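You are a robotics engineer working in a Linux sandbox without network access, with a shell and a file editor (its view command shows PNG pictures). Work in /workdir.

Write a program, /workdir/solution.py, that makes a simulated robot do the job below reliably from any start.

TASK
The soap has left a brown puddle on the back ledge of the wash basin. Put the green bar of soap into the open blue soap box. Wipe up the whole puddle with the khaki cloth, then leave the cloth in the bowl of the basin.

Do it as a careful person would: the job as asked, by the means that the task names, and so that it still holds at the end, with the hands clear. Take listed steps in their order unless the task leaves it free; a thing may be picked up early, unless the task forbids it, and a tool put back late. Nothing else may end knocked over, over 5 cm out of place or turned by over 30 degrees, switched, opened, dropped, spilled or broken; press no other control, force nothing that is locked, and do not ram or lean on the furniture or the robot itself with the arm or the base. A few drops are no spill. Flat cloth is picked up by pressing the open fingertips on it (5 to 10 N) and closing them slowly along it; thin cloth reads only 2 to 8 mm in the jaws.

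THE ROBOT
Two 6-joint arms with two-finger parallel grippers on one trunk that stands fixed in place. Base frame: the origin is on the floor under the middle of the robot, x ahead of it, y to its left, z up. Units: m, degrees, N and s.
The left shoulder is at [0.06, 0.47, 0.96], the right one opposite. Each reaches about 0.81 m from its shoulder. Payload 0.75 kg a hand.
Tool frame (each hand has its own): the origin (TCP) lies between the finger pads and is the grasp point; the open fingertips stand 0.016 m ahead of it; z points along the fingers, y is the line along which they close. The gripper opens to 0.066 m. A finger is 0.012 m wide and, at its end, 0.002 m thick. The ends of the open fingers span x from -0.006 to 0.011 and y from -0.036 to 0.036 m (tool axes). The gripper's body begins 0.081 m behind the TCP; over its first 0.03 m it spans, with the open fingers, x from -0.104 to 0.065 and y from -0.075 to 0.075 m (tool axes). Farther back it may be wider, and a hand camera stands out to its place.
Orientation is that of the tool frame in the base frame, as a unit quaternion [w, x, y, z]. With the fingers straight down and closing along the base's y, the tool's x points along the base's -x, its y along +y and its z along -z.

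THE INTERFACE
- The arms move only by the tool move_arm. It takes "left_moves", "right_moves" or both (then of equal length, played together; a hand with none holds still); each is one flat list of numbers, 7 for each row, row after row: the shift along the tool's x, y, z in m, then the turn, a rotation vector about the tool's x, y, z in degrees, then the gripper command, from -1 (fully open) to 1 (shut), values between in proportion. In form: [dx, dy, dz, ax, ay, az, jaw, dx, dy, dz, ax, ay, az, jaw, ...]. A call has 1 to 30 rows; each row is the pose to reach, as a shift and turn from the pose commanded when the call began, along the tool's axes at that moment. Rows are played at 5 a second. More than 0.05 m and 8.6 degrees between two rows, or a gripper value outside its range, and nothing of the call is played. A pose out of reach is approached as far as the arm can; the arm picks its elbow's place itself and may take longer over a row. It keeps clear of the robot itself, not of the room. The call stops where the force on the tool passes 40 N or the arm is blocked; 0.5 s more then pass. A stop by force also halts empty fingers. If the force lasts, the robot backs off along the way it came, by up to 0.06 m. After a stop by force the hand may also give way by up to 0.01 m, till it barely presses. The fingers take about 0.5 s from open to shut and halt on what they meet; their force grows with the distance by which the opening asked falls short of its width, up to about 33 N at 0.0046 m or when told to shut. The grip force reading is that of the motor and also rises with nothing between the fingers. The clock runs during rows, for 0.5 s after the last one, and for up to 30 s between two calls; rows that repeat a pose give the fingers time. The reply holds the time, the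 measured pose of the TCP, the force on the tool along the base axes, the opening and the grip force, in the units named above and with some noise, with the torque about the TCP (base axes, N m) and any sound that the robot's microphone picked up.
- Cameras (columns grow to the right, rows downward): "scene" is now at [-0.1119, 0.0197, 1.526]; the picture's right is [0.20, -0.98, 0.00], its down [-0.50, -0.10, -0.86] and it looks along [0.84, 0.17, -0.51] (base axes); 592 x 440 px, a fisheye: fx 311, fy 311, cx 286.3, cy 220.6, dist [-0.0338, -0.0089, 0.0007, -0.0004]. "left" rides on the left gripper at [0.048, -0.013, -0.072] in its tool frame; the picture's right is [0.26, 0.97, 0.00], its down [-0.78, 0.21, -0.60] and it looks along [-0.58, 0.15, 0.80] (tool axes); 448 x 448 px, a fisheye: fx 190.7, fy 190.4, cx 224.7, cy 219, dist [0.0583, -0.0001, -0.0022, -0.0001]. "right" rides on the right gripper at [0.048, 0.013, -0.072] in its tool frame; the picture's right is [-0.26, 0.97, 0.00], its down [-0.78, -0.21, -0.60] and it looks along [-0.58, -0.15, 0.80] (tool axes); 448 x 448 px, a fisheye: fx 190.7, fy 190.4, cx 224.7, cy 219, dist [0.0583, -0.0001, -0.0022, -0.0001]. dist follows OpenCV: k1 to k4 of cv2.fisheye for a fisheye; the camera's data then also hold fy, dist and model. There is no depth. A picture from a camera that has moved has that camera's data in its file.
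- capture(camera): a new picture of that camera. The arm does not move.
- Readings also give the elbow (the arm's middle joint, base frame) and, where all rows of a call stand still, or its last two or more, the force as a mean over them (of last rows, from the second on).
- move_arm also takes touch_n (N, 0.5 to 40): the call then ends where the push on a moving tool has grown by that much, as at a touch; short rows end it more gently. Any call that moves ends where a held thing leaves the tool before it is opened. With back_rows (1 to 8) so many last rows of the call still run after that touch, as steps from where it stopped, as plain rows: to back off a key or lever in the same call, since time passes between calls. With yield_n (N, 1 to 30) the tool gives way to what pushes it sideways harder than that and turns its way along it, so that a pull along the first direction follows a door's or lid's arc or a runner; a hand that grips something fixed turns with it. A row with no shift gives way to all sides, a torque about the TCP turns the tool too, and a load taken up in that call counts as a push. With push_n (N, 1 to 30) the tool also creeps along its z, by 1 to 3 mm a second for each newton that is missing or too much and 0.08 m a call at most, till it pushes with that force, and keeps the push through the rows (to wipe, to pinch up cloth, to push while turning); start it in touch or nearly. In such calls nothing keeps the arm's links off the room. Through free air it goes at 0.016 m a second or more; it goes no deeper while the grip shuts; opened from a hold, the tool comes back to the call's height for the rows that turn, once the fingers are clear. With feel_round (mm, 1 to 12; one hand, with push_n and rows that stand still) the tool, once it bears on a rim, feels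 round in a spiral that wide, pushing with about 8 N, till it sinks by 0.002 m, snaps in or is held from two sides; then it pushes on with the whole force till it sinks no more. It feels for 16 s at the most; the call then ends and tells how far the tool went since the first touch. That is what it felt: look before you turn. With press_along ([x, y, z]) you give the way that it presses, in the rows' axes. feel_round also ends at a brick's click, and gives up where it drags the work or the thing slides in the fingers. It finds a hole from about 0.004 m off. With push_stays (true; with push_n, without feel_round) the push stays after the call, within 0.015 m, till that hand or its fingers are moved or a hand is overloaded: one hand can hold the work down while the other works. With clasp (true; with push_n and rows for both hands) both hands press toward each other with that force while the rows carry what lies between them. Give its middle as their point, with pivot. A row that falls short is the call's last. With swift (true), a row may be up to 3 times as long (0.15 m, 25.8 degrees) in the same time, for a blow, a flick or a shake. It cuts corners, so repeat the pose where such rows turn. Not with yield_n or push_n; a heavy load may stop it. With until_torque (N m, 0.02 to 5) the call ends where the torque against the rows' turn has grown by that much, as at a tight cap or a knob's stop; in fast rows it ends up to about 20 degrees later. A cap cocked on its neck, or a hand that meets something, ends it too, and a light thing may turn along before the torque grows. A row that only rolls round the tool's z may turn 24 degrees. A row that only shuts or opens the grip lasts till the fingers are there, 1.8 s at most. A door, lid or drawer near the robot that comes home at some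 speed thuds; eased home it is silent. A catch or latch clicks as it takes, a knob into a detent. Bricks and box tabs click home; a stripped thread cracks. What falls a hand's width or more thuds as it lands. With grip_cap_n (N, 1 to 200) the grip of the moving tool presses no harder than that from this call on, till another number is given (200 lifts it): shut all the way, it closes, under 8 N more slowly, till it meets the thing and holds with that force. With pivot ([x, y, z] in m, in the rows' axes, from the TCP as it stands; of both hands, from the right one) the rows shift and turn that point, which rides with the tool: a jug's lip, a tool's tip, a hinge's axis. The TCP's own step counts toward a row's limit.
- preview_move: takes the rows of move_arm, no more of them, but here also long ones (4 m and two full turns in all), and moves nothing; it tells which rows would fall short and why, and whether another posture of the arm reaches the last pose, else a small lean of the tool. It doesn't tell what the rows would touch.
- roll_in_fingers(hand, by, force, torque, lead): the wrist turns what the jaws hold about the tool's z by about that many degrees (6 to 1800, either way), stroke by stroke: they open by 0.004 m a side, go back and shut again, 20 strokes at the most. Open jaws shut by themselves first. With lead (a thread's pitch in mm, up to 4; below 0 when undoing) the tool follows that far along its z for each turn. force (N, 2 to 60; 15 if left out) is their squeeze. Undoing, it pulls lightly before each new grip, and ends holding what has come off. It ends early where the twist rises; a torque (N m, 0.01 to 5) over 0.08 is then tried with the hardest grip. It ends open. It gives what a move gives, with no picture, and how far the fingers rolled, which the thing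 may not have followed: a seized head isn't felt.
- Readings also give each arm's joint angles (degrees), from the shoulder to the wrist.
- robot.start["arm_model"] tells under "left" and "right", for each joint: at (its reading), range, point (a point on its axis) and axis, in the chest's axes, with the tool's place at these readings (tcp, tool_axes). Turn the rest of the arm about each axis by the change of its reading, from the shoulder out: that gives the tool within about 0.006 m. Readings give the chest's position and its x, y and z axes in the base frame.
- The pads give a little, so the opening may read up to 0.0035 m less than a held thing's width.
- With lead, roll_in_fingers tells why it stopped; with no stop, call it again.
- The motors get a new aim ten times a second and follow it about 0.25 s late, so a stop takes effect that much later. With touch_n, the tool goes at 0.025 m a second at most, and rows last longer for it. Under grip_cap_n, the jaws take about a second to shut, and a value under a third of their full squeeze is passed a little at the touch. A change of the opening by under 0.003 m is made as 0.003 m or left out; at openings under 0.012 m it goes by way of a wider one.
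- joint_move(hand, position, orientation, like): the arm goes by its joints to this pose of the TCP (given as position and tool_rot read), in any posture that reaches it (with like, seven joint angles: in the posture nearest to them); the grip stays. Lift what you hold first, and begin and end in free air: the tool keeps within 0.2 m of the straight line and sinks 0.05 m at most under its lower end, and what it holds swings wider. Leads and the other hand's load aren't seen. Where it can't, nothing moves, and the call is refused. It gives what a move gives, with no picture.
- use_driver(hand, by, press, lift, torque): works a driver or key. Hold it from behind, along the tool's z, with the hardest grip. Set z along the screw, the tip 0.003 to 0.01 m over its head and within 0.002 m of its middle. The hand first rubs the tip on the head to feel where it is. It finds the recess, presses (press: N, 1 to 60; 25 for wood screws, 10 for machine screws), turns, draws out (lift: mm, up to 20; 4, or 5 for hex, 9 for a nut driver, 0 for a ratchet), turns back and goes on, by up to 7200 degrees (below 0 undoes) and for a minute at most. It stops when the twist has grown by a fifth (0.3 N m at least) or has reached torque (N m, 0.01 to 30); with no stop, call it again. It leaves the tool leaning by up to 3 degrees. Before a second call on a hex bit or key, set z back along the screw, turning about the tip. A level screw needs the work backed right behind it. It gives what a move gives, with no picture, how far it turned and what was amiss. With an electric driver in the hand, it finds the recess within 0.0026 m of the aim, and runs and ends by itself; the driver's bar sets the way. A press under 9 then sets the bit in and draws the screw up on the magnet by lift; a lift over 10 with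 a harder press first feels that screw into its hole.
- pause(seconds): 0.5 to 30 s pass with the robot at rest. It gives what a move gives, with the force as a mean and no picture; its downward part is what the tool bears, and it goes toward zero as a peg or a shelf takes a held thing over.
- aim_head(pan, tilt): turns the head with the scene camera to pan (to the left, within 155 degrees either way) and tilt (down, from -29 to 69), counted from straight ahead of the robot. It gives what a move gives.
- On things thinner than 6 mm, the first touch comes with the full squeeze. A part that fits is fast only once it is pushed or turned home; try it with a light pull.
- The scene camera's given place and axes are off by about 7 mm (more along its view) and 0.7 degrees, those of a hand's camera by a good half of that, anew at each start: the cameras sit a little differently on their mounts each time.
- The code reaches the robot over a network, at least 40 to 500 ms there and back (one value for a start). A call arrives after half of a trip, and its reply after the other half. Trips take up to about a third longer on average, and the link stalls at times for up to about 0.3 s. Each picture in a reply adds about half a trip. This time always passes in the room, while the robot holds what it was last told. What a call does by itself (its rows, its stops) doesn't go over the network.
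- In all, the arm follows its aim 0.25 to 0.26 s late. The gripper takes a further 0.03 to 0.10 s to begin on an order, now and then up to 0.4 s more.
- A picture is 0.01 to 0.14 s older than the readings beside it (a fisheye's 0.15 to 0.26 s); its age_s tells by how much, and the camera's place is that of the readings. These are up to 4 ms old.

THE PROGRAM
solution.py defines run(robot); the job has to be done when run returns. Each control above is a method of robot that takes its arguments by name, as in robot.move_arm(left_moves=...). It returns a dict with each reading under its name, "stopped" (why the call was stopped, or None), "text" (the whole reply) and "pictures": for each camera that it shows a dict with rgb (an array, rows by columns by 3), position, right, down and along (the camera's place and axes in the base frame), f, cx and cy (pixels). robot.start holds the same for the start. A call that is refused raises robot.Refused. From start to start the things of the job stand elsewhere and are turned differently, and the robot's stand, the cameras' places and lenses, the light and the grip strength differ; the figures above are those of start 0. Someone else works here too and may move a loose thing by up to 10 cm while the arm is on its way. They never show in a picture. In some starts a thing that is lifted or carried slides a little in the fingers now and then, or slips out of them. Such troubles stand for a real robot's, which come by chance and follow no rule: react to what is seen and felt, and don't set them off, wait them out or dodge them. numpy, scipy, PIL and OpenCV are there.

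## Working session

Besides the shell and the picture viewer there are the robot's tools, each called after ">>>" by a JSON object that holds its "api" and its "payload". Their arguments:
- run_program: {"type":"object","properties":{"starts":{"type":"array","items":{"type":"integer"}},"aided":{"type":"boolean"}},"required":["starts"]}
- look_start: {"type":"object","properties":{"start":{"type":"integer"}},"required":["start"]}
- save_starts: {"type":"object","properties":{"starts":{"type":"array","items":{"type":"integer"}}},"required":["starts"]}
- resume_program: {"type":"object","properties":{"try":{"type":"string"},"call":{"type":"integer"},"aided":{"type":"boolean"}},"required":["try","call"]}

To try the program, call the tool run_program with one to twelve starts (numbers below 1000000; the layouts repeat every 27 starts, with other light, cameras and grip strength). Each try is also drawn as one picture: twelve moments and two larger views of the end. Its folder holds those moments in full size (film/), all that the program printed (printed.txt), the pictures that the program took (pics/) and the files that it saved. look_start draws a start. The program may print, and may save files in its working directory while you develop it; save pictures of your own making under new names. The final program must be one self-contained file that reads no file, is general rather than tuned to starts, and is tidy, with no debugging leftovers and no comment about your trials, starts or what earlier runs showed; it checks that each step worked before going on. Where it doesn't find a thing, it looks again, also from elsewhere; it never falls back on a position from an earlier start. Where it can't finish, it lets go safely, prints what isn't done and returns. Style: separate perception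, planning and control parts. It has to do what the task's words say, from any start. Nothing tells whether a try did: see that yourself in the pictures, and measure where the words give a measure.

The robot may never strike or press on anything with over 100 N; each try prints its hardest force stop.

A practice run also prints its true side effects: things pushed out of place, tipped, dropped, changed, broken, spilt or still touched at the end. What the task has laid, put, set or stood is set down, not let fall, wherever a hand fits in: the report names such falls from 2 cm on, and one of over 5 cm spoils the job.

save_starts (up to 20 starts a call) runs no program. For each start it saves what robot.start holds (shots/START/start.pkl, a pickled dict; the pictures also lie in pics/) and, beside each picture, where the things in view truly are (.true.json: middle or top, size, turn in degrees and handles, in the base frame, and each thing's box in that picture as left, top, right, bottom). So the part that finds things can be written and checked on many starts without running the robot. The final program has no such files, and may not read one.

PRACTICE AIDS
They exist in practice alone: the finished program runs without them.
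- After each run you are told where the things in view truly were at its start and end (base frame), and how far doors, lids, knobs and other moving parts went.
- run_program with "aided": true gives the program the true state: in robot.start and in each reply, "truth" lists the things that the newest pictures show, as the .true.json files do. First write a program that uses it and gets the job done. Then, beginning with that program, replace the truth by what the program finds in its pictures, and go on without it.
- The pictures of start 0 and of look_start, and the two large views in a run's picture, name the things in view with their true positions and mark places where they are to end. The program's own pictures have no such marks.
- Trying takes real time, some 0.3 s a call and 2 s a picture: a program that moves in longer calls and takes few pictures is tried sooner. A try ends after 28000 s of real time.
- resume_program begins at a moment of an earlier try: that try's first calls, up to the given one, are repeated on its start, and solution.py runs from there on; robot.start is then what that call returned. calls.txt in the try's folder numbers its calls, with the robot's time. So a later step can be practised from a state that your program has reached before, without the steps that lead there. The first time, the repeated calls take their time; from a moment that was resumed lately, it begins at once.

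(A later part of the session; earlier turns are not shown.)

```bash
cd /workdir; python3 -c "
import json,pickle
for i in range(27):
    d={}
    for c in ['scene','left','right']:
        t=json.load(open(f'shots/{i}/pics/000_{c}.true.json'))['things']
        for o in t: d[o['name']]=o
    g=lambda n,k: d.get(n,{}).get(k)
    print(i,'soap',g('bar of soap','centre'),g('bar of soap','yaw'),g('bar of soap','tilt'),'box',g('soap box','centre'),g('soap box','yaw'),'cloth',g('khaki wiping cloth','centre'),'basin',g('wash basin','top'), set(d)-{'bar of soap','soap box','khaki wiping cloth','wash basin','blue soap box','storage box lid','storage box','clothes peg','peg jaw','soap box lid','basin tap lever'})
"
python3 -c "
import importlib
for m in ['numpy','scipy','cv2','PIL','mujoco','matplotlib','sklearn','torch','skimage']:
    try: print(m, importlib.import_module(m).__version__)
    except Exception as e: print(m,'no')
"
mkdir -p dev; python3 -c "
import cv2,numpy as np
ims=[cv2.resize(cv2.imread(f'shots/{i}/pics/000_right.png'),None,fx=2,fy=2,interpolation=cv2.INTER_CUBIC) for i in [0,10]]
cv2.imwrite('dev/a.png',np.hstack(ims))
ims=[cv2.resize(cv2.imread(f'shots/{i}/pics/000_scene.png'),None,fx=1.5,fy=1.5,interpolation=cv2.INTER_CUBIC) for i in [2,9,1,13]]
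cv2.imwrite('dev/b.png',np.vstack([np.hstack(ims[:2]),np.hstack(ims[2:])]))
"
```

```text
0 soap [0.39, 0.043, 0.702] 152.0 12 box [0.526, 0.109, 0.701] -100.0 cloth [0.671, -0.247, 0.854] basin [0.505, -0.347, 0.766] set()
1 soap [0.36, 0.059, 0.701] 89.0 0 box [0.474, 0.093, 0.699] -76.0 cloth [0.621, -0.247, 0.854] basin [0.455, -0.347, 0.766] set()
2 soap [0.382, 0.085, 0.701] 118.0 0 box [0.527, 0.125, 0.701] -89.0 cloth [0.671, -0.247, 0.854] basin [0.505, -0.347, 0.766] set()
3 soap [0.387, 0.057, 0.701] 76.0 12 box [0.515, 0.11, 0.701] -105.0 cloth [0.671, -0.247, 0.854] basin [0.505, -0.347, 0.766] set()
4 soap [0.376, 0.067, 0.702] -100.0 2 box [0.502, 0.115, 0.701] 35.0 cloth [0.671, -0.247, 0.854] basin [0.505, -0.347, 0.766] set()
5 soap [0.32, 0.11, 0.701] 97.0 4 box [0.449, 0.09, 0.699] -91.0 cloth [0.621, -0.247, 0.854] basin [0.455, -0.347, 0.766] set()
6 soap [0.399, 0.033, 0.702] -54.0 3 box [0.517, 0.094, 0.699] 88.0 cloth [0.671, -0.247, 0.854] basin [0.505, -0.347, 0.766] set()
7 soap [0.431, 0.081, 0.701] -118.0 0 box [0.511, 0.109, 0.699] 91.0 cloth [0.671, -0.247, 0.854] basin [0.505, -0.347, 0.766] set()
8 soap [0.373, 0.093, 0.701] 100.0 5 box [0.485, 0.09, 0.699] 147.0 cloth [0.671, -0.247, 0.854] basin [0.505, -0.347, 0.766] set()
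9 soap [0.402, 0.049, 0.701] 29.0 11 box [0.527, 0.111, 0.701] -82.0 cloth [0.671, -0.247, 0.854] basin [0.505, -0.347, 0.766] set()
10 soap [0.383, 0.114, 0.702] 9.0 2 box [0.499, 0.115, 0.699] 84.0 cloth [0.671, -0.247, 0.854] basin [0.505, -0.347, 0.766] set()
11 soap [0.397, 0.019, 0.703] -83.0 5 box [0.5, 0.109, 0.699] 57.0 cloth [0.671, -0.247, 0.854] basin [0.505, -0.347, 0.766] set()
12 soap [0.386, 0.067, 0.703] -180.0 4 box [0.509, 0.108, 0.701] 5.0 cloth [0.671, -0.247, 0.854] basin [0.505, -0.347, 0.766] set()
13 soap [0.388, 0.066, 0.701] 96.0 0 box [0.507, 0.087, 0.701] -179.0 cloth [0.671, -0.297, 0.854] basin [0.505, -0.397, 0.766] set()
14 soap [0.375, 0.086, 0.701] 90.0 12 box [0.507, 0.089, 0.699] 63.0 cloth [0.671, -0.247, 0.854] basin [0.505, -0.347, 0.766] set()
15 soap [0.332, 0.097, 0.702] -179.0 4 box [0.463, 0.079, 0.701] -10.0 cloth [0.621, -0.247, 0.854] basin [0.455, -0.347, 0.766] set()
16 soap [0.33, 0.037, 0.701] -79.0 1 box [0.468, 0.123, 0.701] -86.0 cloth [0.621, -0.247, 0.854] basin [0.455, -0.347, 0.766] set()
17 soap [0.383, 0.06, 0.701] -89.0 0 box [0.493, 0.102, 0.699] -57.0 cloth [0.671, -0.247, 0.854] basin [0.505, -0.347, 0.766] set()
18 soap [0.418, 0.121, 0.701] -153.0 0 box [0.52, 0.1, 0.699] -90.0 cloth [0.671, -0.247, 0.854] basin [0.505, -0.347, 0.766] set()
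19 soap [0.418, 0.057, 0.701] 73.0 0 box [0.526, 0.123, 0.701] 93.0 cloth [0.671, -0.247, 0.854] basin [0.505, -0.347, 0.766] set()
20 soap [0.328, 0.13, 0.702] 118.0 3 box [0.462, 0.091, 0.699] 118.0 cloth [0.621, -0.247, 0.854] basin [0.455, -0.347, 0.766] set()
21 soap [0.376, 0.124, 0.702] 178.0 4 box [0.495, 0.108, 0.699] 8.0 cloth [0.671, -0.247, 0.854] basin [0.505, -0.347, 0.766] set()
22 soap [0.418, 0.127, 0.701] 13.0 0 box [0.52, 0.1, 0.699] -90.0 cloth [0.671, -0.247, 0.854] basin [0.505, -0.347, 0.766] set()
23 soap [0.383, 0.123, 0.702] 18.0 2 box [0.502, 0.093, 0.699] -91.0 cloth [0.671, -0.247, 0.854] basin [0.505, -0.347, 0.766] set()
24 soap [0.364, 0.116, 0.701] -122.0 0 box [0.469, 0.1, 0.699] -90.0 cloth [0.621, -0.247, 0.854] basin [0.455, -0.347, 0.766] set()
25 soap [0.404, 0.033, 0.701] 36.0 1 box [0.51, 0.107, 0.699] -104.0 cloth [0.671, -0.247, 0.854] basin [0.505, -0.347, 0.766] set()
26 soap [0.336, 0.093, 0.702] 5.0 3 box [0.452, 0.12, 0.699] 107.0 cloth [0.621, -0.247, 0.854] basin [0.455, -0.347, 0.766] set()
numpy 2.3.5
scipy 1.16.1
cv2 4.12.0
PIL 12.3.0
mujoco 3.10.0
matplotlib no
sklearn no
torch no
skimage no
```

View /workdir/dev/a.png

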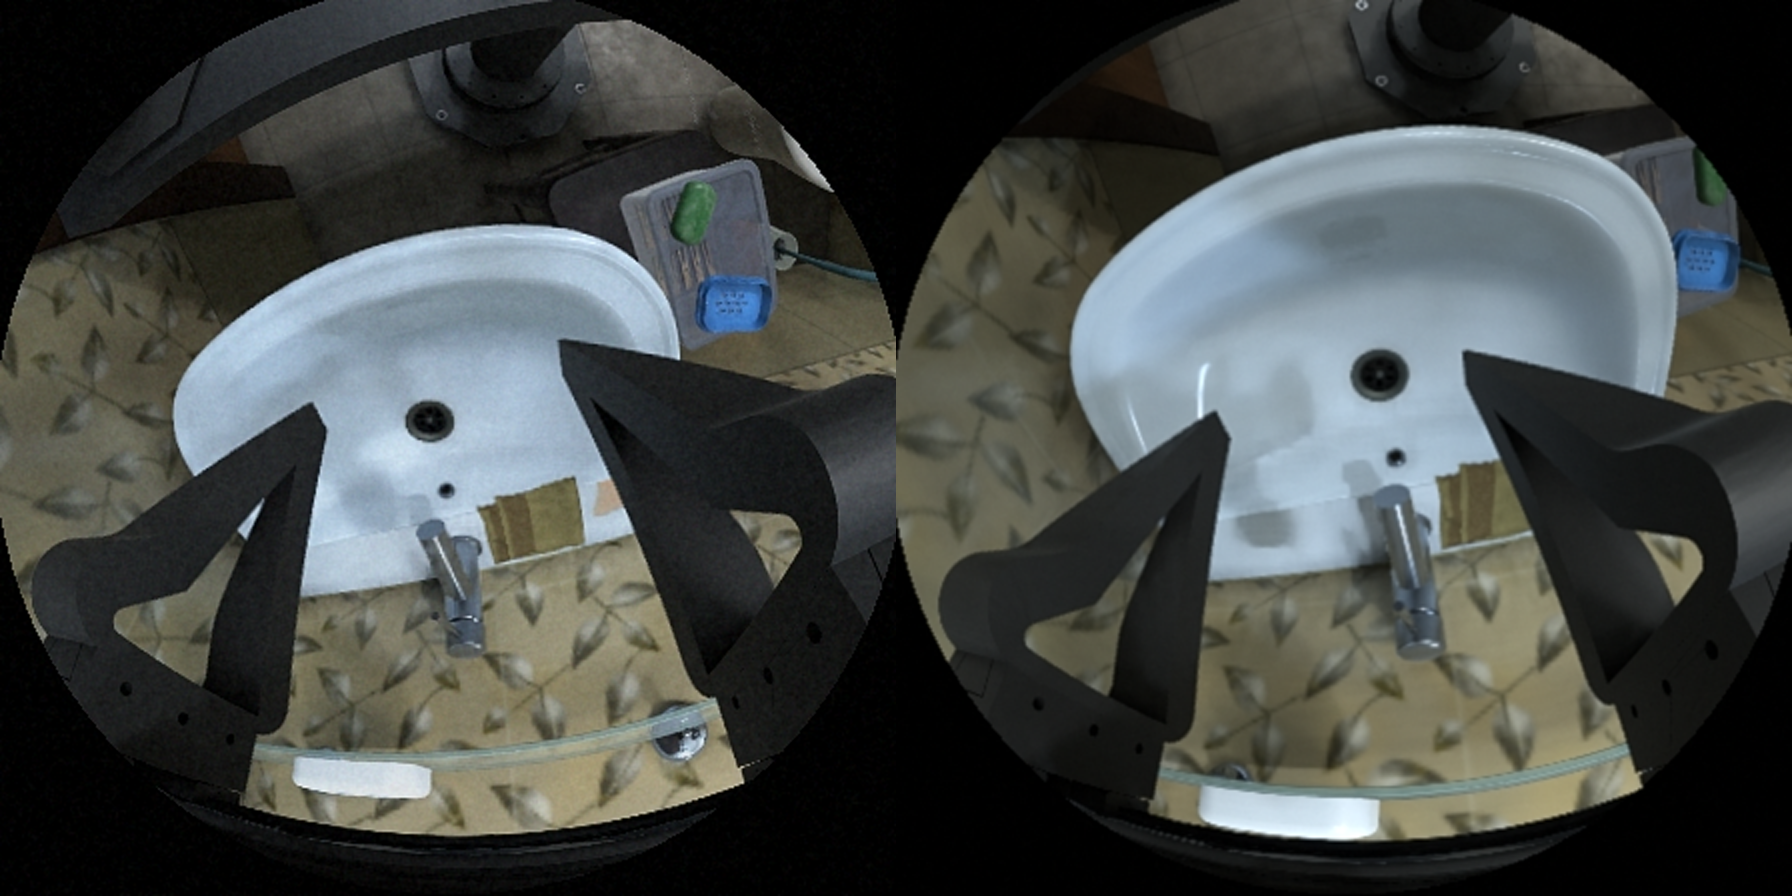

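View /workdir/dev/b.png

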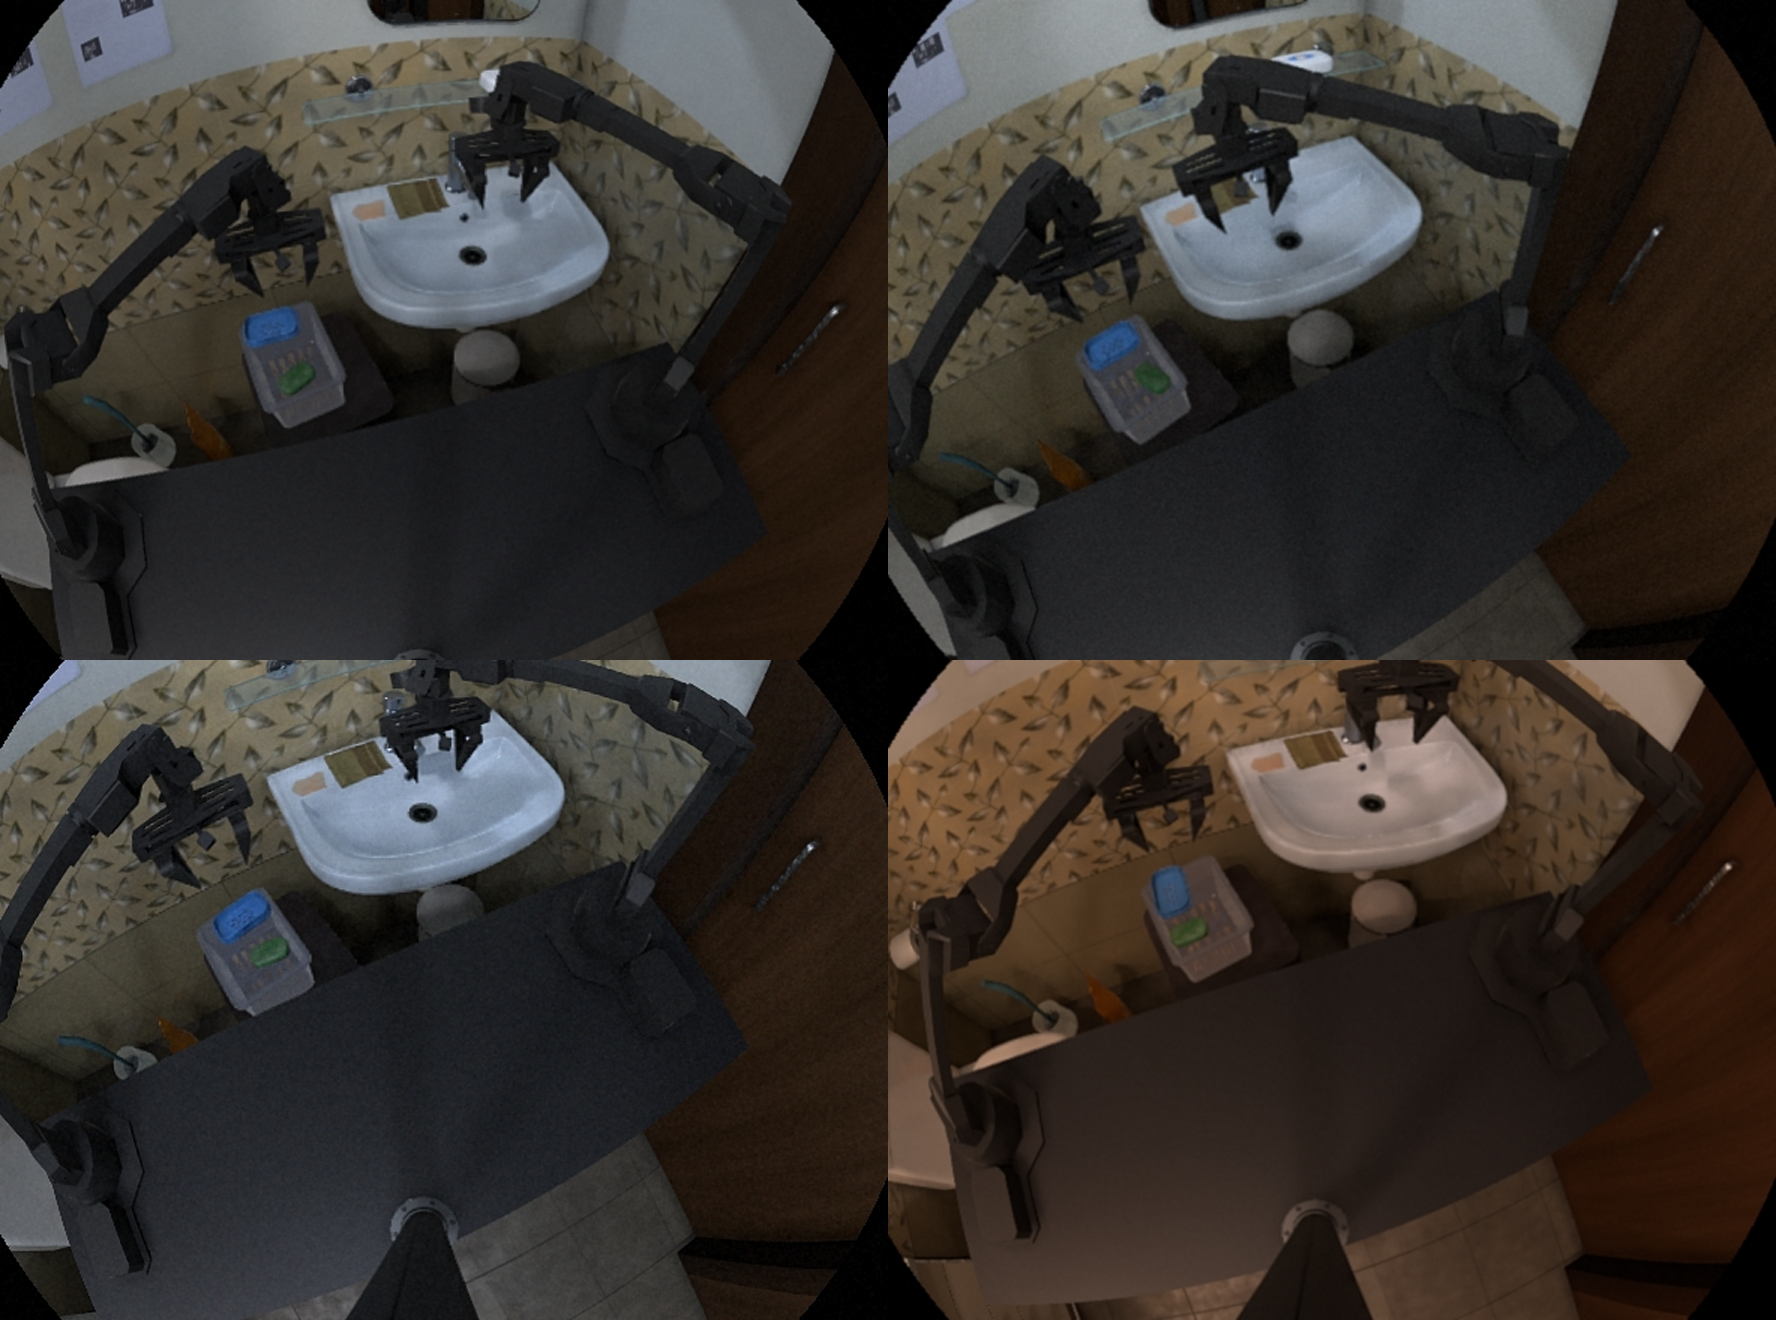

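```bash
cd /workdir; cat > dev/geo.py <<'E'
import numpy as np, cv2, pickle, json
def project(cam, P):
    P=np.asarray(P,float)
    d=P-np.asarray(cam['position'])
    x=d@np.asarray(cam['right']); y=d@np.asarray(cam['down']); z=d@np.asarray(cam['along'])
    r=np.hypot(x,y); th=np.arctan2(r,z); k=cam['dist']
    td=th*(1+k[0]*th**2+k[1]*th**4+k[2]*th**6+k[3]*th**8)
    s=td/np.maximum(r,1e-9)
    return np.stack([cam['cx']+cam['f']*x*s, cam['cy']+cam['fy']*y*s],-1)
def rays(cam, uv):
    uv=np.asarray(uv,float)
    x=(uv[...,0]-cam['cx'])/cam['f']; y=(uv[...,1]-cam['cy'])/cam['fy']
    td=np.hypot(x,y); th=td.copy(); k=cam['dist']
    for _ in range(8):
        f=th*(1+k[0]*th**2+k[1]*th**4+k[2]*th**6+k[3]*th**8)-td
        df=1+3*k[0]*th**2+5*k[1]*th**4+7*k[2]*th**6+9*k[3]*th**8
        th=th-f/df
    s=np.sin(th)/np.maximum(td,1e-9)
    return (x*s)[...,None]*np.asarray(cam['right'])+(y*s)[...,None]*np.asarray(cam['down'])+np.cos(th)[...,None]*np.asarray(cam['along'])
def onz(cam,uv,z):
    r=rays(cam,uv); p=np.asarray(cam['position'])
    return p+r*((z-p[2])/r[...,2])[...,None]
def ortho(cam,z,xr,yr,res=0.001,grid=0.05):
    xs=np.arange(xr[1],xr[0],-res); ys=np.arange(yr[1],yr[0],-res)
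    X,Y=np.meshgrid(xs,ys,indexing='ij')
    uv=project(cam,np.stack([X,Y,np.full_like(X,z)],-1)).astype(np.float32)
    im=cv2.remap(cam['rgb'],uv[...,0],uv[...,1],cv2.INTER_CUBIC)
    if grid:
        for x in np.arange(np.ceil(xr[0]/grid)*grid,xr[1],grid):
            r=int(round((xr[1]-x)/res)); 
            if r<im.shape[0]: im[r,::4]=(255,0,0)
            cv2.putText(im,'%.2f'%x,(0,r-2),0,0.4,(255,255,0),1)
        for y in np.arange(np.ceil(yr[0]/grid)*grid,yr[1],grid):
            c=int(round((yr[1]-y)/res)); 
            if c<im.shape[1]: im[::4,c]=(255,0,0)
            cv2.putText(im,'%.2f'%y,(c+2,12),0,0.4,(255,255,0),1)
    return im
def load(i): return pickle.load(open(f'/workdir/shots/{i}/start.pkl','rb'))
def truth(i):
    d={}
    for c in ['scene','left','right']:
        for o in json.load(open(f'/workdir/shots/{i}/pics/000_{c}.true.json'))['things']: d[o['name']]=o
    return d
def loadpic(path):
    path=path[:-4] if path.endswith('.png') else path
    c=json.load(open(path+'.json'))
    c={k:(np.array(v) if isinstance(v,list) else v) for k,v in c.items()}
    c['rgb']=cv2.imread(path+'.png')[...,::-1].copy()
    return c
def save(path,im): cv2.imwrite(path,np.ascontiguousarray(im[...,::-1]))
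def tile(ims,n):
    h=max(i.shape[0] for i in ims); w=max(i.shape[1] for i in ims)
    ims=[np.pad(i,((0,h-i.shape[0]),(0,w-i.shape[1]),(0,0))) for i in ims]
    while len(ims)%n: ims.append(np.zeros_like(ims[0]))
    return np.vstack([np.hstack(ims[i:i+n]) for i in range(0,len(ims),n)])
E
cd dev; python3 -c "
from geo import *
ims=[]
for i in range(27):
    s=load(i); t=truth(i); c=np.array(t['wash basin']['top'])
    im=ortho(s['pictures']['scene'],0.85,(c[0]+0.03,c[0]+0.28),(c[1]-0.05,c[1]+0.35),0.001,0)
    im=np.clip(im*1.4,0,255).astype(np.uint8)
    cv2.putText(im,str(i),(5,20),0,0.6,(255,0,0),2)
    ims.append(im)
save('a.png',tile(ims,4))
s=load(2)
save('b.png',ortho(s['pictures']['scene'],0.85,(0.25,0.8),(-0.7,0.1),0.0007))
"
```

```text
(no output)
```

View /workdir/dev/a.png

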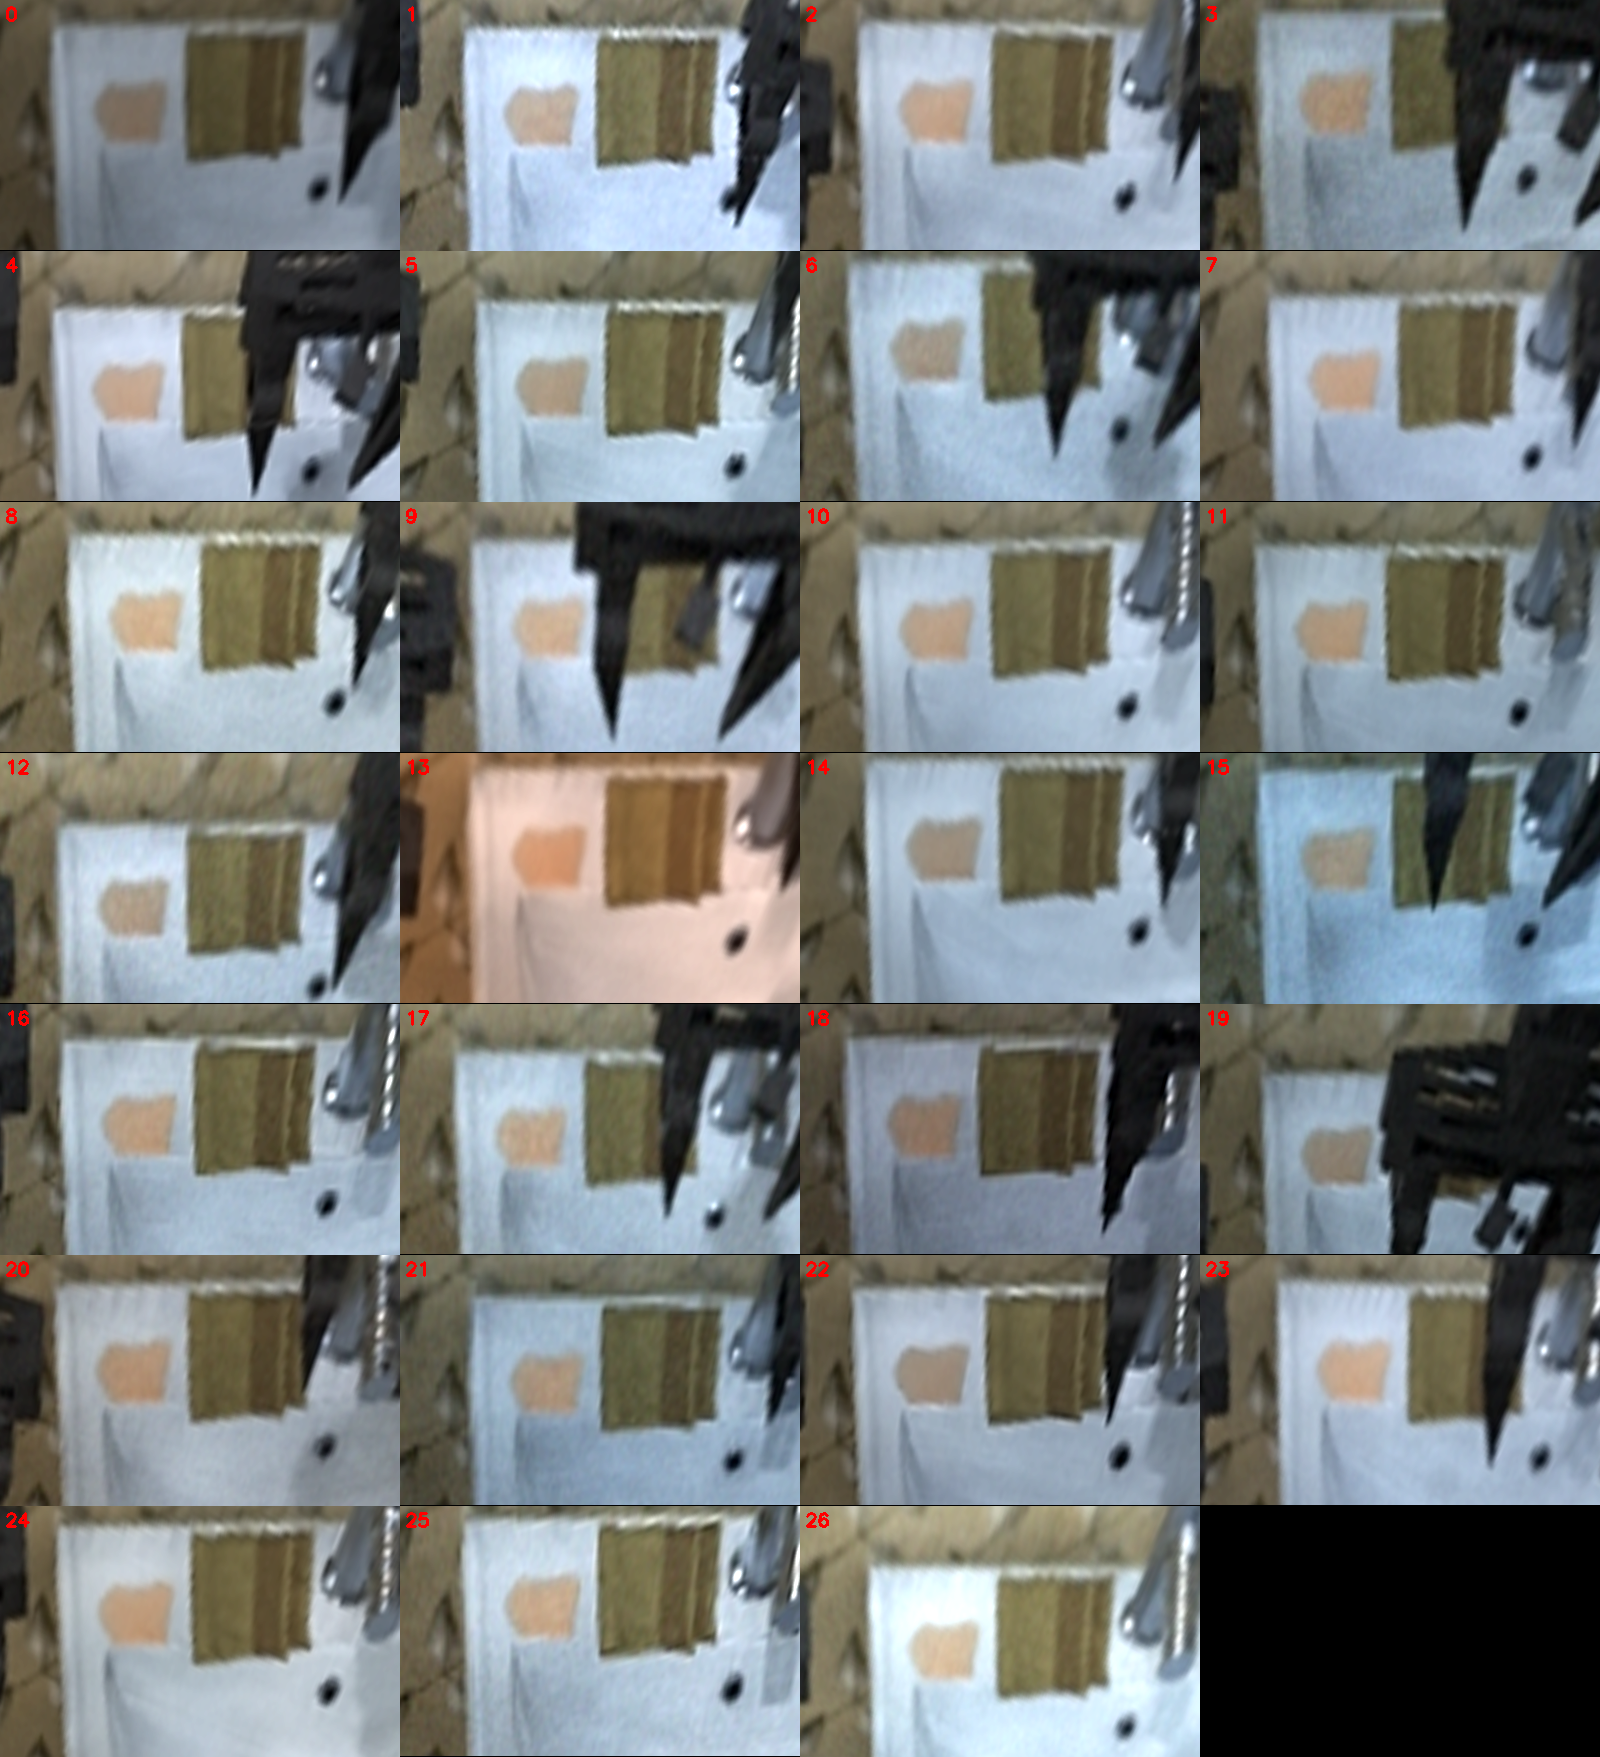

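View /workdir/dev/b.png

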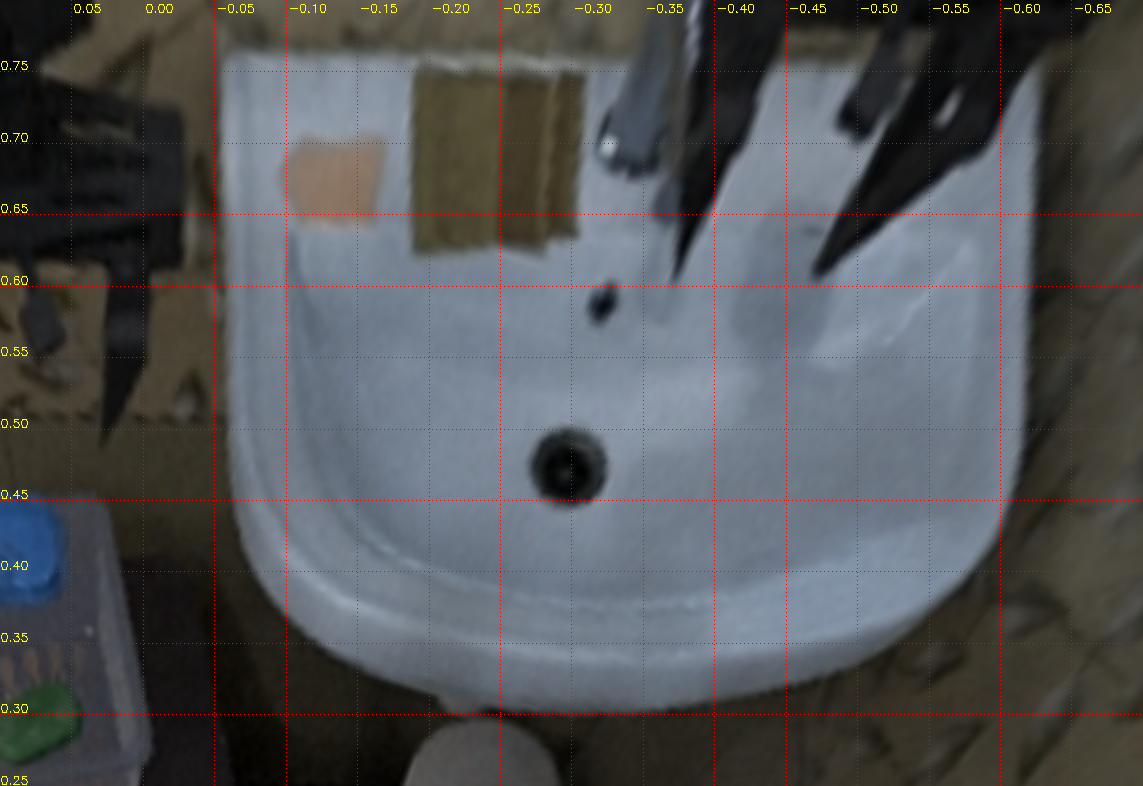

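```bash
cd /workdir/dev; cat > kin.py <<'E'
import numpy as np
from scipy.spatial.transform import Rotation as Rot
class Kin:
    def __init__(s, model, chest=(0,0,0.96)):
        s.at=np.radians(model['at']); s.rng=np.radians(model['range'])
        s.pt=np.array(model['point'])+chest; s.ax=np.array(model['axis'])
        s.tcp=np.array(model['tcp'])+chest
        s.R=Rot.from_matrix(np.array(model['tool_axes']).T).as_matrix()
    def fk(s,q):
        R=np.eye(3); t=np.zeros(3); pts=[]; axs=[]
        for i in range(7):
            pts.append(R@s.pt[i]+t); axs.append(R@s.ax[i])
            Ri=Rot.from_rotvec(s.ax[i]*(q[i]-s.at[i])).as_matrix()
            t=t+R@(s.pt[i]-Ri@s.pt[i]); R=R@Ri
        return R@s.tcp+t, R@s.R, np.array(pts), np.array(axs)
    def ik(s,p,R,q0=None):
        q=s.at.copy() if q0 is None else q0.copy()
        for _ in range(80):
            pp,RR,pts,axs=s.fk(q)
            e=np.r_[p-pp,0.2*Rot.from_matrix(R@RR.T).as_rotvec()]
            if np.linalg.norm(e)<1e-4: break
            J=np.vstack([np.cross(axs,pp-pts).T,0.2*axs.T])
            dq=J.T@np.linalg.solve(J@J.T+1e-4*np.eye(6),e)
            q=np.clip(q+dq*min(1,0.3/np.abs(dq).max()),s.rng[:,0],s.rng[:,1])
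        return q,np.linalg.norm(e)
def tool(yaw,tilt=0,az=None):
    az=yaw if az is None else az
    D=np.diag([-1.,1,-1])
    a=np.radians(az)
    return Rot.from_rotvec(np.radians(tilt)*np.array([np.sin(a),-np.cos(a),0])).as_matrix()@Rot.from_euler('z',yaw,degrees=True).as_matrix()@D
E
python3 -c "
from geo import *; from kin import *
np.set_printoptions(precision=3,suppress=True,linewidth=200)
s=load(0)
L=Kin(s['arm_model']['left']); R=Kin(s['arm_model']['right'])
s1=load(1)
print(L.fk(np.radians(s1['left_joint angles']))[:2], s1['left_position'])
for e in [2,10,15,20,30,40]:
    q=R.at.copy(); q[3]=np.radians(e); p=R.fk(q)[2]; print(e,np.linalg.norm(p[5]-p[1]))
print(tool(0,30)[:,2])
for p in [(0.66,-0.247,0.865),(0.655,-0.135,0.865),(0.69,-0.09,0.865),(0.69,-0.09,0.95)]:
  for yaw in [0,15,30]:
    for t in [20,25,30,35,40,45]:
        q,e=R.ik(np.array(p),tool(yaw,t)); 
        if e<1e-3: print(p,yaw,t,np.degrees(q).round(),R.fk(q)[2][5])
for p in [(0.527,0.11,0.71),(0.52,0.04,0.71),(0.527,0.11,0.80),(0.4,0.02,0.70)]:
    for t in [0,5,10,15,20]:
        q,e=L.ik(np.array(p),tool(0,t,-40)); 
        print(p,t,np.degrees(q).round(),round(e,4))
"
```

```text
(array([0.287, 0.046, 1.048]), array([[-1.   ,  0.004, -0.007],
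       [ 0.004,  1.   ,  0.014],
       [ 0.007,  0.014, -1.   ]])) [0.2868, 0.0457, 1.0479]
2 0.6038888767190288
10 0.6058153730763794
15 0.6055206228498295
20 0.6040732197364626
30 0.5977336697846218
40 0.586844990332708
[ 0.5    0.    -0.866]
(0.66, -0.247, 0.865) 0 20 [23. 54.  0. 42. -8. 65. 25.] [ 0.592 -0.247  1.053]
(0.66, -0.247, 0.865) 0 25 [ 23.  50.   0.  52. -12.  56.  28.] [ 0.575 -0.247  1.046]
(0.66, -0.247, 0.865) 0 30 [ 24.  47.   0.  59. -16.  47.  32.] [ 0.56  -0.247  1.038]
(0.66, -0.247, 0.865) 0 35 [ 25.  44.   0.  66. -22.  39.  38.] [ 0.545 -0.247  1.029]
(0.66, -0.247, 0.865) 0 40 [ 25.  43.   0.  71. -31.  33.  46.] [ 0.532 -0.247  1.018]
(0.66, -0.247, 0.865) 0 45 [ 26.  42.   0.  76. -43.  27.  58.] [ 0.519 -0.247  1.006]
(0.66, -0.247, 0.865) 15 20 [21. 53.  0. 45. -2. 62.  7.] [ 0.594 -0.265  1.053]
(0.66, -0.247, 0.865) 15 25 [21. 48.  0. 55. -3. 52.  8.] [ 0.578 -0.269  1.046]
(0.66, -0.247, 0.865) 15 30 [21. 45.  0. 62. -5. 43.  9.] [ 0.564 -0.273  1.038]
(0.66, -0.247, 0.865) 15 35 [22. 43.  0. 69. -7. 34. 11.] [ 0.549 -0.277  1.029]
(0.66, -0.247, 0.865) 15 40 [ 22.  41.   0.  75. -10.  25.  14.] [ 0.536 -0.28   1.018]
(0.66, -0.247, 0.865) 15 45 [ 22.  40.   0.  79. -17.  17.  21.] [ 0.524 -0.284  1.006]
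(0.66, -0.247, 0.865) 30 20 [ 19.  53.   0.  45.   4.  63. -12.] [ 0.601 -0.281  1.053]
(0.66, -0.247, 0.865) 30 25 [ 19.  49.   0.  54.   6.  53. -14.] [ 0.587 -0.289  1.046]
(0.66, -0.247, 0.865) 30 30 [ 19.  45.   0.  62.   8.  43. -16.] [ 0.574 -0.297  1.038]
(0.66, -0.247, 0.865) 30 35 [ 18.  43.   0.  68.  12.  35. -19.] [ 0.561 -0.304  1.029]
(0.66, -0.247, 0.865) 30 40 [ 18.  41.   0.  74.  17.  26. -25.] [ 0.549 -0.311  1.018]
(0.66, -0.247, 0.865) 30 45 [ 18.  40.   0.  79.  28.  19. -35.] [ 0.538 -0.318  1.006]
(0.655, -0.135, 0.865) 0 30 [ 34.  66.   0.  23. -18.  67.  37.] [ 0.555 -0.135  1.038]
(0.655, -0.135, 0.865) 0 35 [ 35.  59.   0.  38. -23.  56.  43.] [ 0.54  -0.135  1.029]
(0.655, -0.135, 0.865) 0 40 [ 36.  56.   0.  47. -30.  48.  50.] [ 0.527 -0.135  1.018]
(0.655, -0.135, 0.865) 0 45 [ 36.  53.   0.  53. -39.  42.  59.] [ 0.514 -0.135  1.006]
(0.655, -0.135, 0.865) 15 30 [ 32.  59.   0.  36. -10.  57.  20.] [ 0.558 -0.161  1.038]
(0.655, -0.135, 0.865) 15 35 [ 32.  54.   0.  47. -14.  46.  24.] [ 0.544 -0.165  1.029]
(0.655, -0.135, 0.865) 15 40 [ 33.  51.   0.  55. -19.  37.  29.] [ 0.531 -0.168  1.018]
(0.655, -0.135, 0.865) 15 45 [ 33.  49.   0.  61. -27.  29.  37.] [ 0.519 -0.172  1.006]
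(0.655, -0.135, 0.865) 30 25 [29. 67.  0. 19.  0. 69. -1.] [ 0.582 -0.177  1.046]
(0.655, -0.135, 0.865) 30 30 [29. 57.  0. 39.  0. 54. -1.] [ 0.568 -0.185  1.038]
(0.655, -0.135, 0.865) 30 35 [29. 53.  0. 49.  1. 43. -1.] [ 0.556 -0.192  1.029]
(0.655, -0.135, 0.865) 30 40 [29. 50.  0. 57.  1. 33. -1.] [ 0.544 -0.199  1.018]
(0.655, -0.135, 0.865) 30 45 [29. 48.  0. 64.  1. 23. -2.] [ 0.533 -0.206  1.006]
(0.69, -0.09, 0.865) 15 45 [ 35.  69.   0.  22. -19.  47.  27.] [ 0.554 -0.127  1.006]
(0.69, -0.09, 0.865) 30 45 [31. 64.  0. 32. -2. 39.  2.] [ 0.568 -0.161  1.006]
(0.527, 0.11, 0.71) 0 [38. 70.  0. 36.  0. 73. 38.] 0.0156
(0.527, 0.11, 0.71) 5 [38. 66.  0. 48.  0. 61. 37.] 0.0
(0.527, 0.11, 0.71) 10 [37. 61.  0. 57.  1. 51. 37.] 0.0
(0.527, 0.11, 0.71) 15 [37. 58.  0. 65.  1. 42. 37.] 0.0
(0.527, 0.11, 0.71) 20 [37. 56.  0. 71.  2. 33. 36.] 0.0
(0.52, 0.04, 0.71) 0 [43. 70.  0.  2.  0. 92. 43.] 0.2064
(0.52, 0.04, 0.71) 5 [43. 70.  0. 24. -0. 75. 43.] 0.1449
(0.52, 0.04, 0.71) 10 [43. 70.  0. 32. -1. 65. 43.] 0.0448
(0.52, 0.04, 0.71) 15 [43. 68.  0. 44. -1. 53. 44.] 0.0
(0.52, 0.04, 0.71) 20 [43. 64.  0. 54. -2. 42. 44.] 0.0001
(0.527, 0.11, 0.8) 0 [38. 62.  0. 37.  0. 81. 38.] 0.0
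(0.527, 0.11, 0.8) 5 [38. 56.  0. 49.  0. 70. 37.] 0.0001
(0.527, 0.11, 0.8) 10 [37. 52.  0. 58.  1. 60. 37.] 0.0001
(0.527, 0.11, 0.8) 15 [37. 48.  0. 66.  1. 51. 37.] 0.0
(0.527, 0.11, 0.8) 20 [37. 46.  0. 72.  1. 42. 36.] 0.0
(0.4, 0.02, 0.7) 0 [53. 65.  0. 52.  0. 63. 53.] 0.0
(0.4, 0.02, 0.7) 5 [53. 61.  0. 61. -1. 54. 54.] 0.0
(0.4, 0.02, 0.7) 10 [54. 58.  0. 68. -3. 45. 56.] 0.0
(0.4, 0.02, 0.7) 15 [54. 55.  0. 74. -6. 37. 59.] 0.0
(0.4, 0.02, 0.7) 20 [ 55.  54.   0.  79. -10.  29.  63.] 0.0
```

```bash
cd /workdir/dev; cat > explib.py <<'E'
import numpy as np, pickle, time
from scipy.spatial.transform import Rotation as Rot
np.set_printoptions(precision=4,suppress=True,linewidth=200)
def tool(yaw,tilt=0,az=None):
    az=yaw if az is None else az
    a=np.radians(az)
    return Rot.from_rotvec(np.radians(tilt)*np.array([np.sin(a),-np.cos(a),0])).as_matrix()@Rot.from_euler('z',yaw,degrees=True).as_matrix()@np.diag([-1.,1,-1])
LOG=[]
class Arm:
    def __init__(s,robot,side,jaw=-1):
        s.robot=robot; s.side=side; s.r=robot.start; s.jaw=jaw
    @property
    def p(s): return np.array(s.r[s.side+'_position'])
    @property
    def R(s):
        w,x,y,z=s.r[s.side+'_tool_rot']; return Rot.from_quat([x,y,z,w]).as_matrix()
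    def show(s,tag):
        r=s.r; k=s.side
        print(tag,'t',r['time'],'p',s.p,'z',s.R[:,2].round(3),'y',s.R[:,1].round(3),'F',r[k+'_contact_force'],'o',r[k+'_opening'],'g',r[k+'_grasp_force'],'q',r[k+'_joint angles'],'stop',r['stopped'],list(r.get('pictures',{})))
        LOG.append((tag,{a:b for a,b in r.items() if a!='pictures'}))
    def rows(s,rows,tag='',**kw):
        s.r=s.robot.move_arm(**{s.side+'_moves':[float(v) for v in np.ravel(rows)]},**kw); s.jaw=rows[-1][6]; s.show(tag); return s.r
    def by(s,d,rv=(0,0,0),step=0.03,ang=7,jaw=None,hold=0,tag='',**kw):
        d=np.array(d,float); rv=np.array(rv,float)
        n=int(max(1,np.ceil(np.linalg.norm(d)/step),np.ceil(np.linalg.norm(rv)/ang)))
        j=s.jaw if jaw is None else jaw
        rows=[[*(d*min(1,k/n)),*(rv*min(1,k/n)),j] for k in range(1,n+1+hold)]
        return s.rows(rows,tag,**kw)
    def shift(s,d,**kw): return s.by(s.R.T@np.array(d,float),**kw)
    def goto(s,p,R=None,**kw):
        R=s.R if R is None else R
        return s.by(s.R.T@(np.array(p)-s.p),Rot.from_matrix(s.R.T@R).as_rotvec(degrees=True),**kw)
    def cap(s,cam=None):
        r=s.robot.capture(camera=cam or s.side); s.r=r; s.show('cap '+(cam or s.side)); return r['pictures'][cam or s.side]
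def dump(): pickle.dump(LOG,open('log.pkl','wb'))
E
cat > e1.py <<'E'
def run(robot):
    L=Arm(robot,'left'); R=Arm(robot,'right')
    print(robot.start.keys())
    t0=time.time()
    r=L.goto([0.40,0.06,0.84],tool(-30,5),tag='L look')
    print(r['text']); print(time.time()-t0)
    L.goto([0.40,0.06,0.84],tool(-30,5),tag='L again')
    L.cap()
    L.goto([0.39,0.043,0.76],tool(62,0),tag='L near')
    L.goto([0.39,0.043,0.76],tool(62,0),tag='L near')
    L.cap()
    L.goto([0.52,0.11,0.78],tool(-10,12,-38),tag='L box')
    L.goto([0.52,0.11,0.78],tool(-10,12,-38),tag='L box')
    L.cap()
    L.goto([0.33,0.2,0.98],tool(-10,0),tag='L home')
    R.goto([0.55,-0.20,0.96],tool(15,35),tag='R look')
    R.goto([0.55,-0.20,0.96],tool(15,35),tag='R look')
    R.cap()
    R.goto([0.62,-0.235,0.91],tool(15,35),tag='R near')
    R.goto([0.62,-0.235,0.91],tool(15,35),tag='R near')
    R.cap()
    r=robot.aim_head(pan=-15,tilt=42); print(r['text'])
    R.cap('scene')
    print(r.keys()); print(time.time()-t0)
    dump()
E
cat explib.py e1.py > ../solution.py
```

```text
(no output)
```

>>> {"api": "run_program", "payload": {"starts": [0], "aided": true}}

```text
start 0: the program crashed; ended at 3 s after 3 calls; force stops 0; side effects: none; picture: runs/003_start0/film.png
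truly, at the start (base frame, m): bar of soap middle [0.39, 0.043, 0.702], turned 152.0 degrees; blue soap box top [0.526, 0.109, 0.693], turned -100.0 degrees; khaki wiping cloth middle [0.671, -0.247, 0.854], its own corners [[0.607, -0.287, 0.854], [0.619, -0.31, 0.852], [0.625, -0.304, 0.858], [0.613, -0.285, 0.853]], 28% lying open; wash basin top [0.505, -0.347, 0.766], turned -90.0 degrees; storage box lid middle [0.459, 0.096, 0.685], turned -79.0 degrees; basin tap lever middle [0.686, -0.347, 0.978], turned to 0.0 degrees (shut 0.0, open 90.0); soap box middle [0.526, 0.109, 0.701], turned -100.0 degrees; soap box lid middle [0.68, -0.45, 1.122], turned -90.0 degrees; storage box middle [0.459, 0.096, 0.622], turned -79.0 degrees; clothes peg middle [0.417, 0.085, 0.569], turned 13.0 degrees; clothes peg middle [0.424, 0.037, 0.569], turned 9.0 degrees
truly, at the end (base frame, m): bar of soap middle [0.39, 0.043, 0.702], turned 152.0 degrees; blue soap box top [0.526, 0.109, 0.693], turned -100.0 degrees; khaki wiping cloth middle [0.671, -0.247, 0.854], its own corners [[0.607, -0.287, 0.854], [0.619, -0.31, 0.852], [0.625, -0.304, 0.858], [0.613, -0.285, 0.853]], 28% lying open; wash basin top [0.505, -0.347, 0.766], turned -90.0 degrees; storage box lid middle [0.459, 0.096, 0.685], turned -79.0 degrees; soap box middle [0.526, 0.109, 0.701], turned -100.0 degrees; storage box middle [0.459, 0.096, 0.622], turned -79.0 degrees; clothes peg middle [0.424, 0.037, 0.569], turned 9.0 degrees; clothes peg middle [0.417, 0.085, 0.569], turned 13.0 degrees; peg jaw middle [0.42, 0.092, 0.569], turned to -0.0 degrees (shut 0.0, open 14.0); clothes peg middle [0.409, 0.108, 0.569], turned 15.0 degrees; peg jaw middle [0.412, 0.115, 0.569], turned to -0.0 degrees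 (shut 0.0, open 14.0); clothes peg middle [0.402, 0.131, 0.569], turned 8.0 degrees; peg jaw middle [0.405, 0.137, 0.569], turned to -0.0 degrees (shut 0.0, open 14.0); clothes peg middle [0.511, 0.055, 0.569], turned 6.0 degrees; peg jaw middle [0.515, 0.061, 0.569], turned to -0.0 degrees (shut 0.0, open 14.0)
truly, parts that move: basin tap lever turns from 0 (shut) to 90 (open) degrees: 0 at the start, 0 to 0 on the way, 0 at the end; peg jaw turns from 0 (shut) to 14 (open) degrees: -0 at the start, -0 to -0 on the way, -0 at the end; peg jaw turns from 0 (shut) to 14 (open) degrees: -0 at the start, -0 to -0 on the way, -0 at the end; peg jaw turns from 0 (shut) to 14 (open) degrees: -0 at the start, -0 to -0 on the way, -0 at the end; peg jaw turns from 0 (shut) to 14 (open) degrees: -0 at the start, -0 to -0 on the way, -0 at the end
dict_keys(['stopped', 'text', 'time', 'left_position', 'left_tool_rot', 'left_contact_force', 'left_wrist_torque', 'left_opening', 'left_grasp_force', 'left_joint angles', 'left_elbow', 'right_position', 'right_tool_rot', 'right_contact_force', 'right_wrist_torque', 'right_opening', 'right_grasp_force', 'right_joint angles', 'right_elbow', 'chest position', 'chest axes', 'head pan, tilt', 'truth', 'pictures', 'arm_model'])
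L look t 1.8 p [0.4001 0.0569 0.8479] z [ 0.081 -0.052 -0.995] y [ 0.492  0.871 -0.006] F [-1.3, 1.2, 4.1] o 0.066 g 0.1 q [51.2, 39.4, 0.0, 71.5, -1.9, 63.9, 22.4] stop None []
time: 1.8
left_position: [0.4001, 0.0569, 0.8479]
left_tool_rot: [0.046, 0.254, 0.966, -0.015]
left_contact_force: [-1.3, 1.2, 4.1]
left_wrist_torque: [0.19, 0.25, 0.09]
left_opening: 0.066
left_grasp_force: 0.1
left_joint angles: [51.2, 39.4, 0.0, 71.5, -1.9, 63.9, 22.4]
left_elbow: [0.2081, 0.286, 1.154]
right_position: [0.3572, -0.2689, 1.0826]
right_tool_rot: [-0.004, -0.001, 1.0, -0.004]
right_contact_force: [1.5, 0.9, 1.5]
right_wrist_torque: [-0.16, 0.08, -0.02]
right_opening: 0.066
right_grasp_force: 0.1
right_joint angles: [34.2, 0.5, 0.0, 85.1, -0.1, 95.1, 34.0]
right_elbow: [0.111, -0.435, 1.259]
left joints allow a turn about the tool's z of: [190.0, -150.0]
chest position: [-0.0003, 0.0001, 0.96]
chest axes: [[1.0, 0.0, 0.0], [0.0, 1.0, 0.0], [0.0, 0.0, 1.0]]
head pan, tilt: [11.7, 30.9]
1.6662042140960693
L again t 2.6 p [0.4008 0.0595 0.8403] z [ 0.078 -0.048 -0.996] y [ 0.506  0.862 -0.002] F [1.9, -2.9, 5.6] o 0.066 g 0.0 q [50.9, 40.0, 0.0, 72.1, -1.9, 63.1, 21.3] stop None []
Traceback (most recent call last):
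  File "solution.py", line 43, in run
    L.cap()
    ~~~~~^^
  File "solution.py", line 34, in cap
    r=s.robot.capture(camera=cam or s.side); s.r=r; s.show('cap '+(cam or s.side)); return r['pictures'][cam or s.side]
                                                    ~~~~~~^^^^^^^^^^^^^^^^^^^^^^^^
  File "solution.py", line 19, in show
    print(tag,'t',r['time'],'p',s.p,'z',s.R[:,2].round(3),'y',s.R[:,1].round(3),'F',r[k+'_contact_force'],'o',r[k+'_opening'],'g',r[k+'_grasp_force'],'q',r[k+'_joint angles'],'stop',r['stopped'],list(r.get('pictures',{})))
                  ~^^^^^^^^
KeyError: 'time'
```

```bash
cd /workdir/dev; python3 - <<'E'
s=open('explib.py').read()
s=s.replace("r=s.robot.capture(camera=cam or s.side); s.r=r; s.show('cap '+(cam or s.side)); return r['pictures'][cam or s.side]","r=s.robot.capture(camera=cam or s.side); print('cap',cam or s.side,list(r), r['text']); LOG.append(('cap',{a:b for a,b in r.items() if a!='pictures'})); return r['pictures'][cam or s.side]")
open('explib.py','w').write(s)
E
cat explib.py e1.py > ../solution.py
```

```text
(no output)
```

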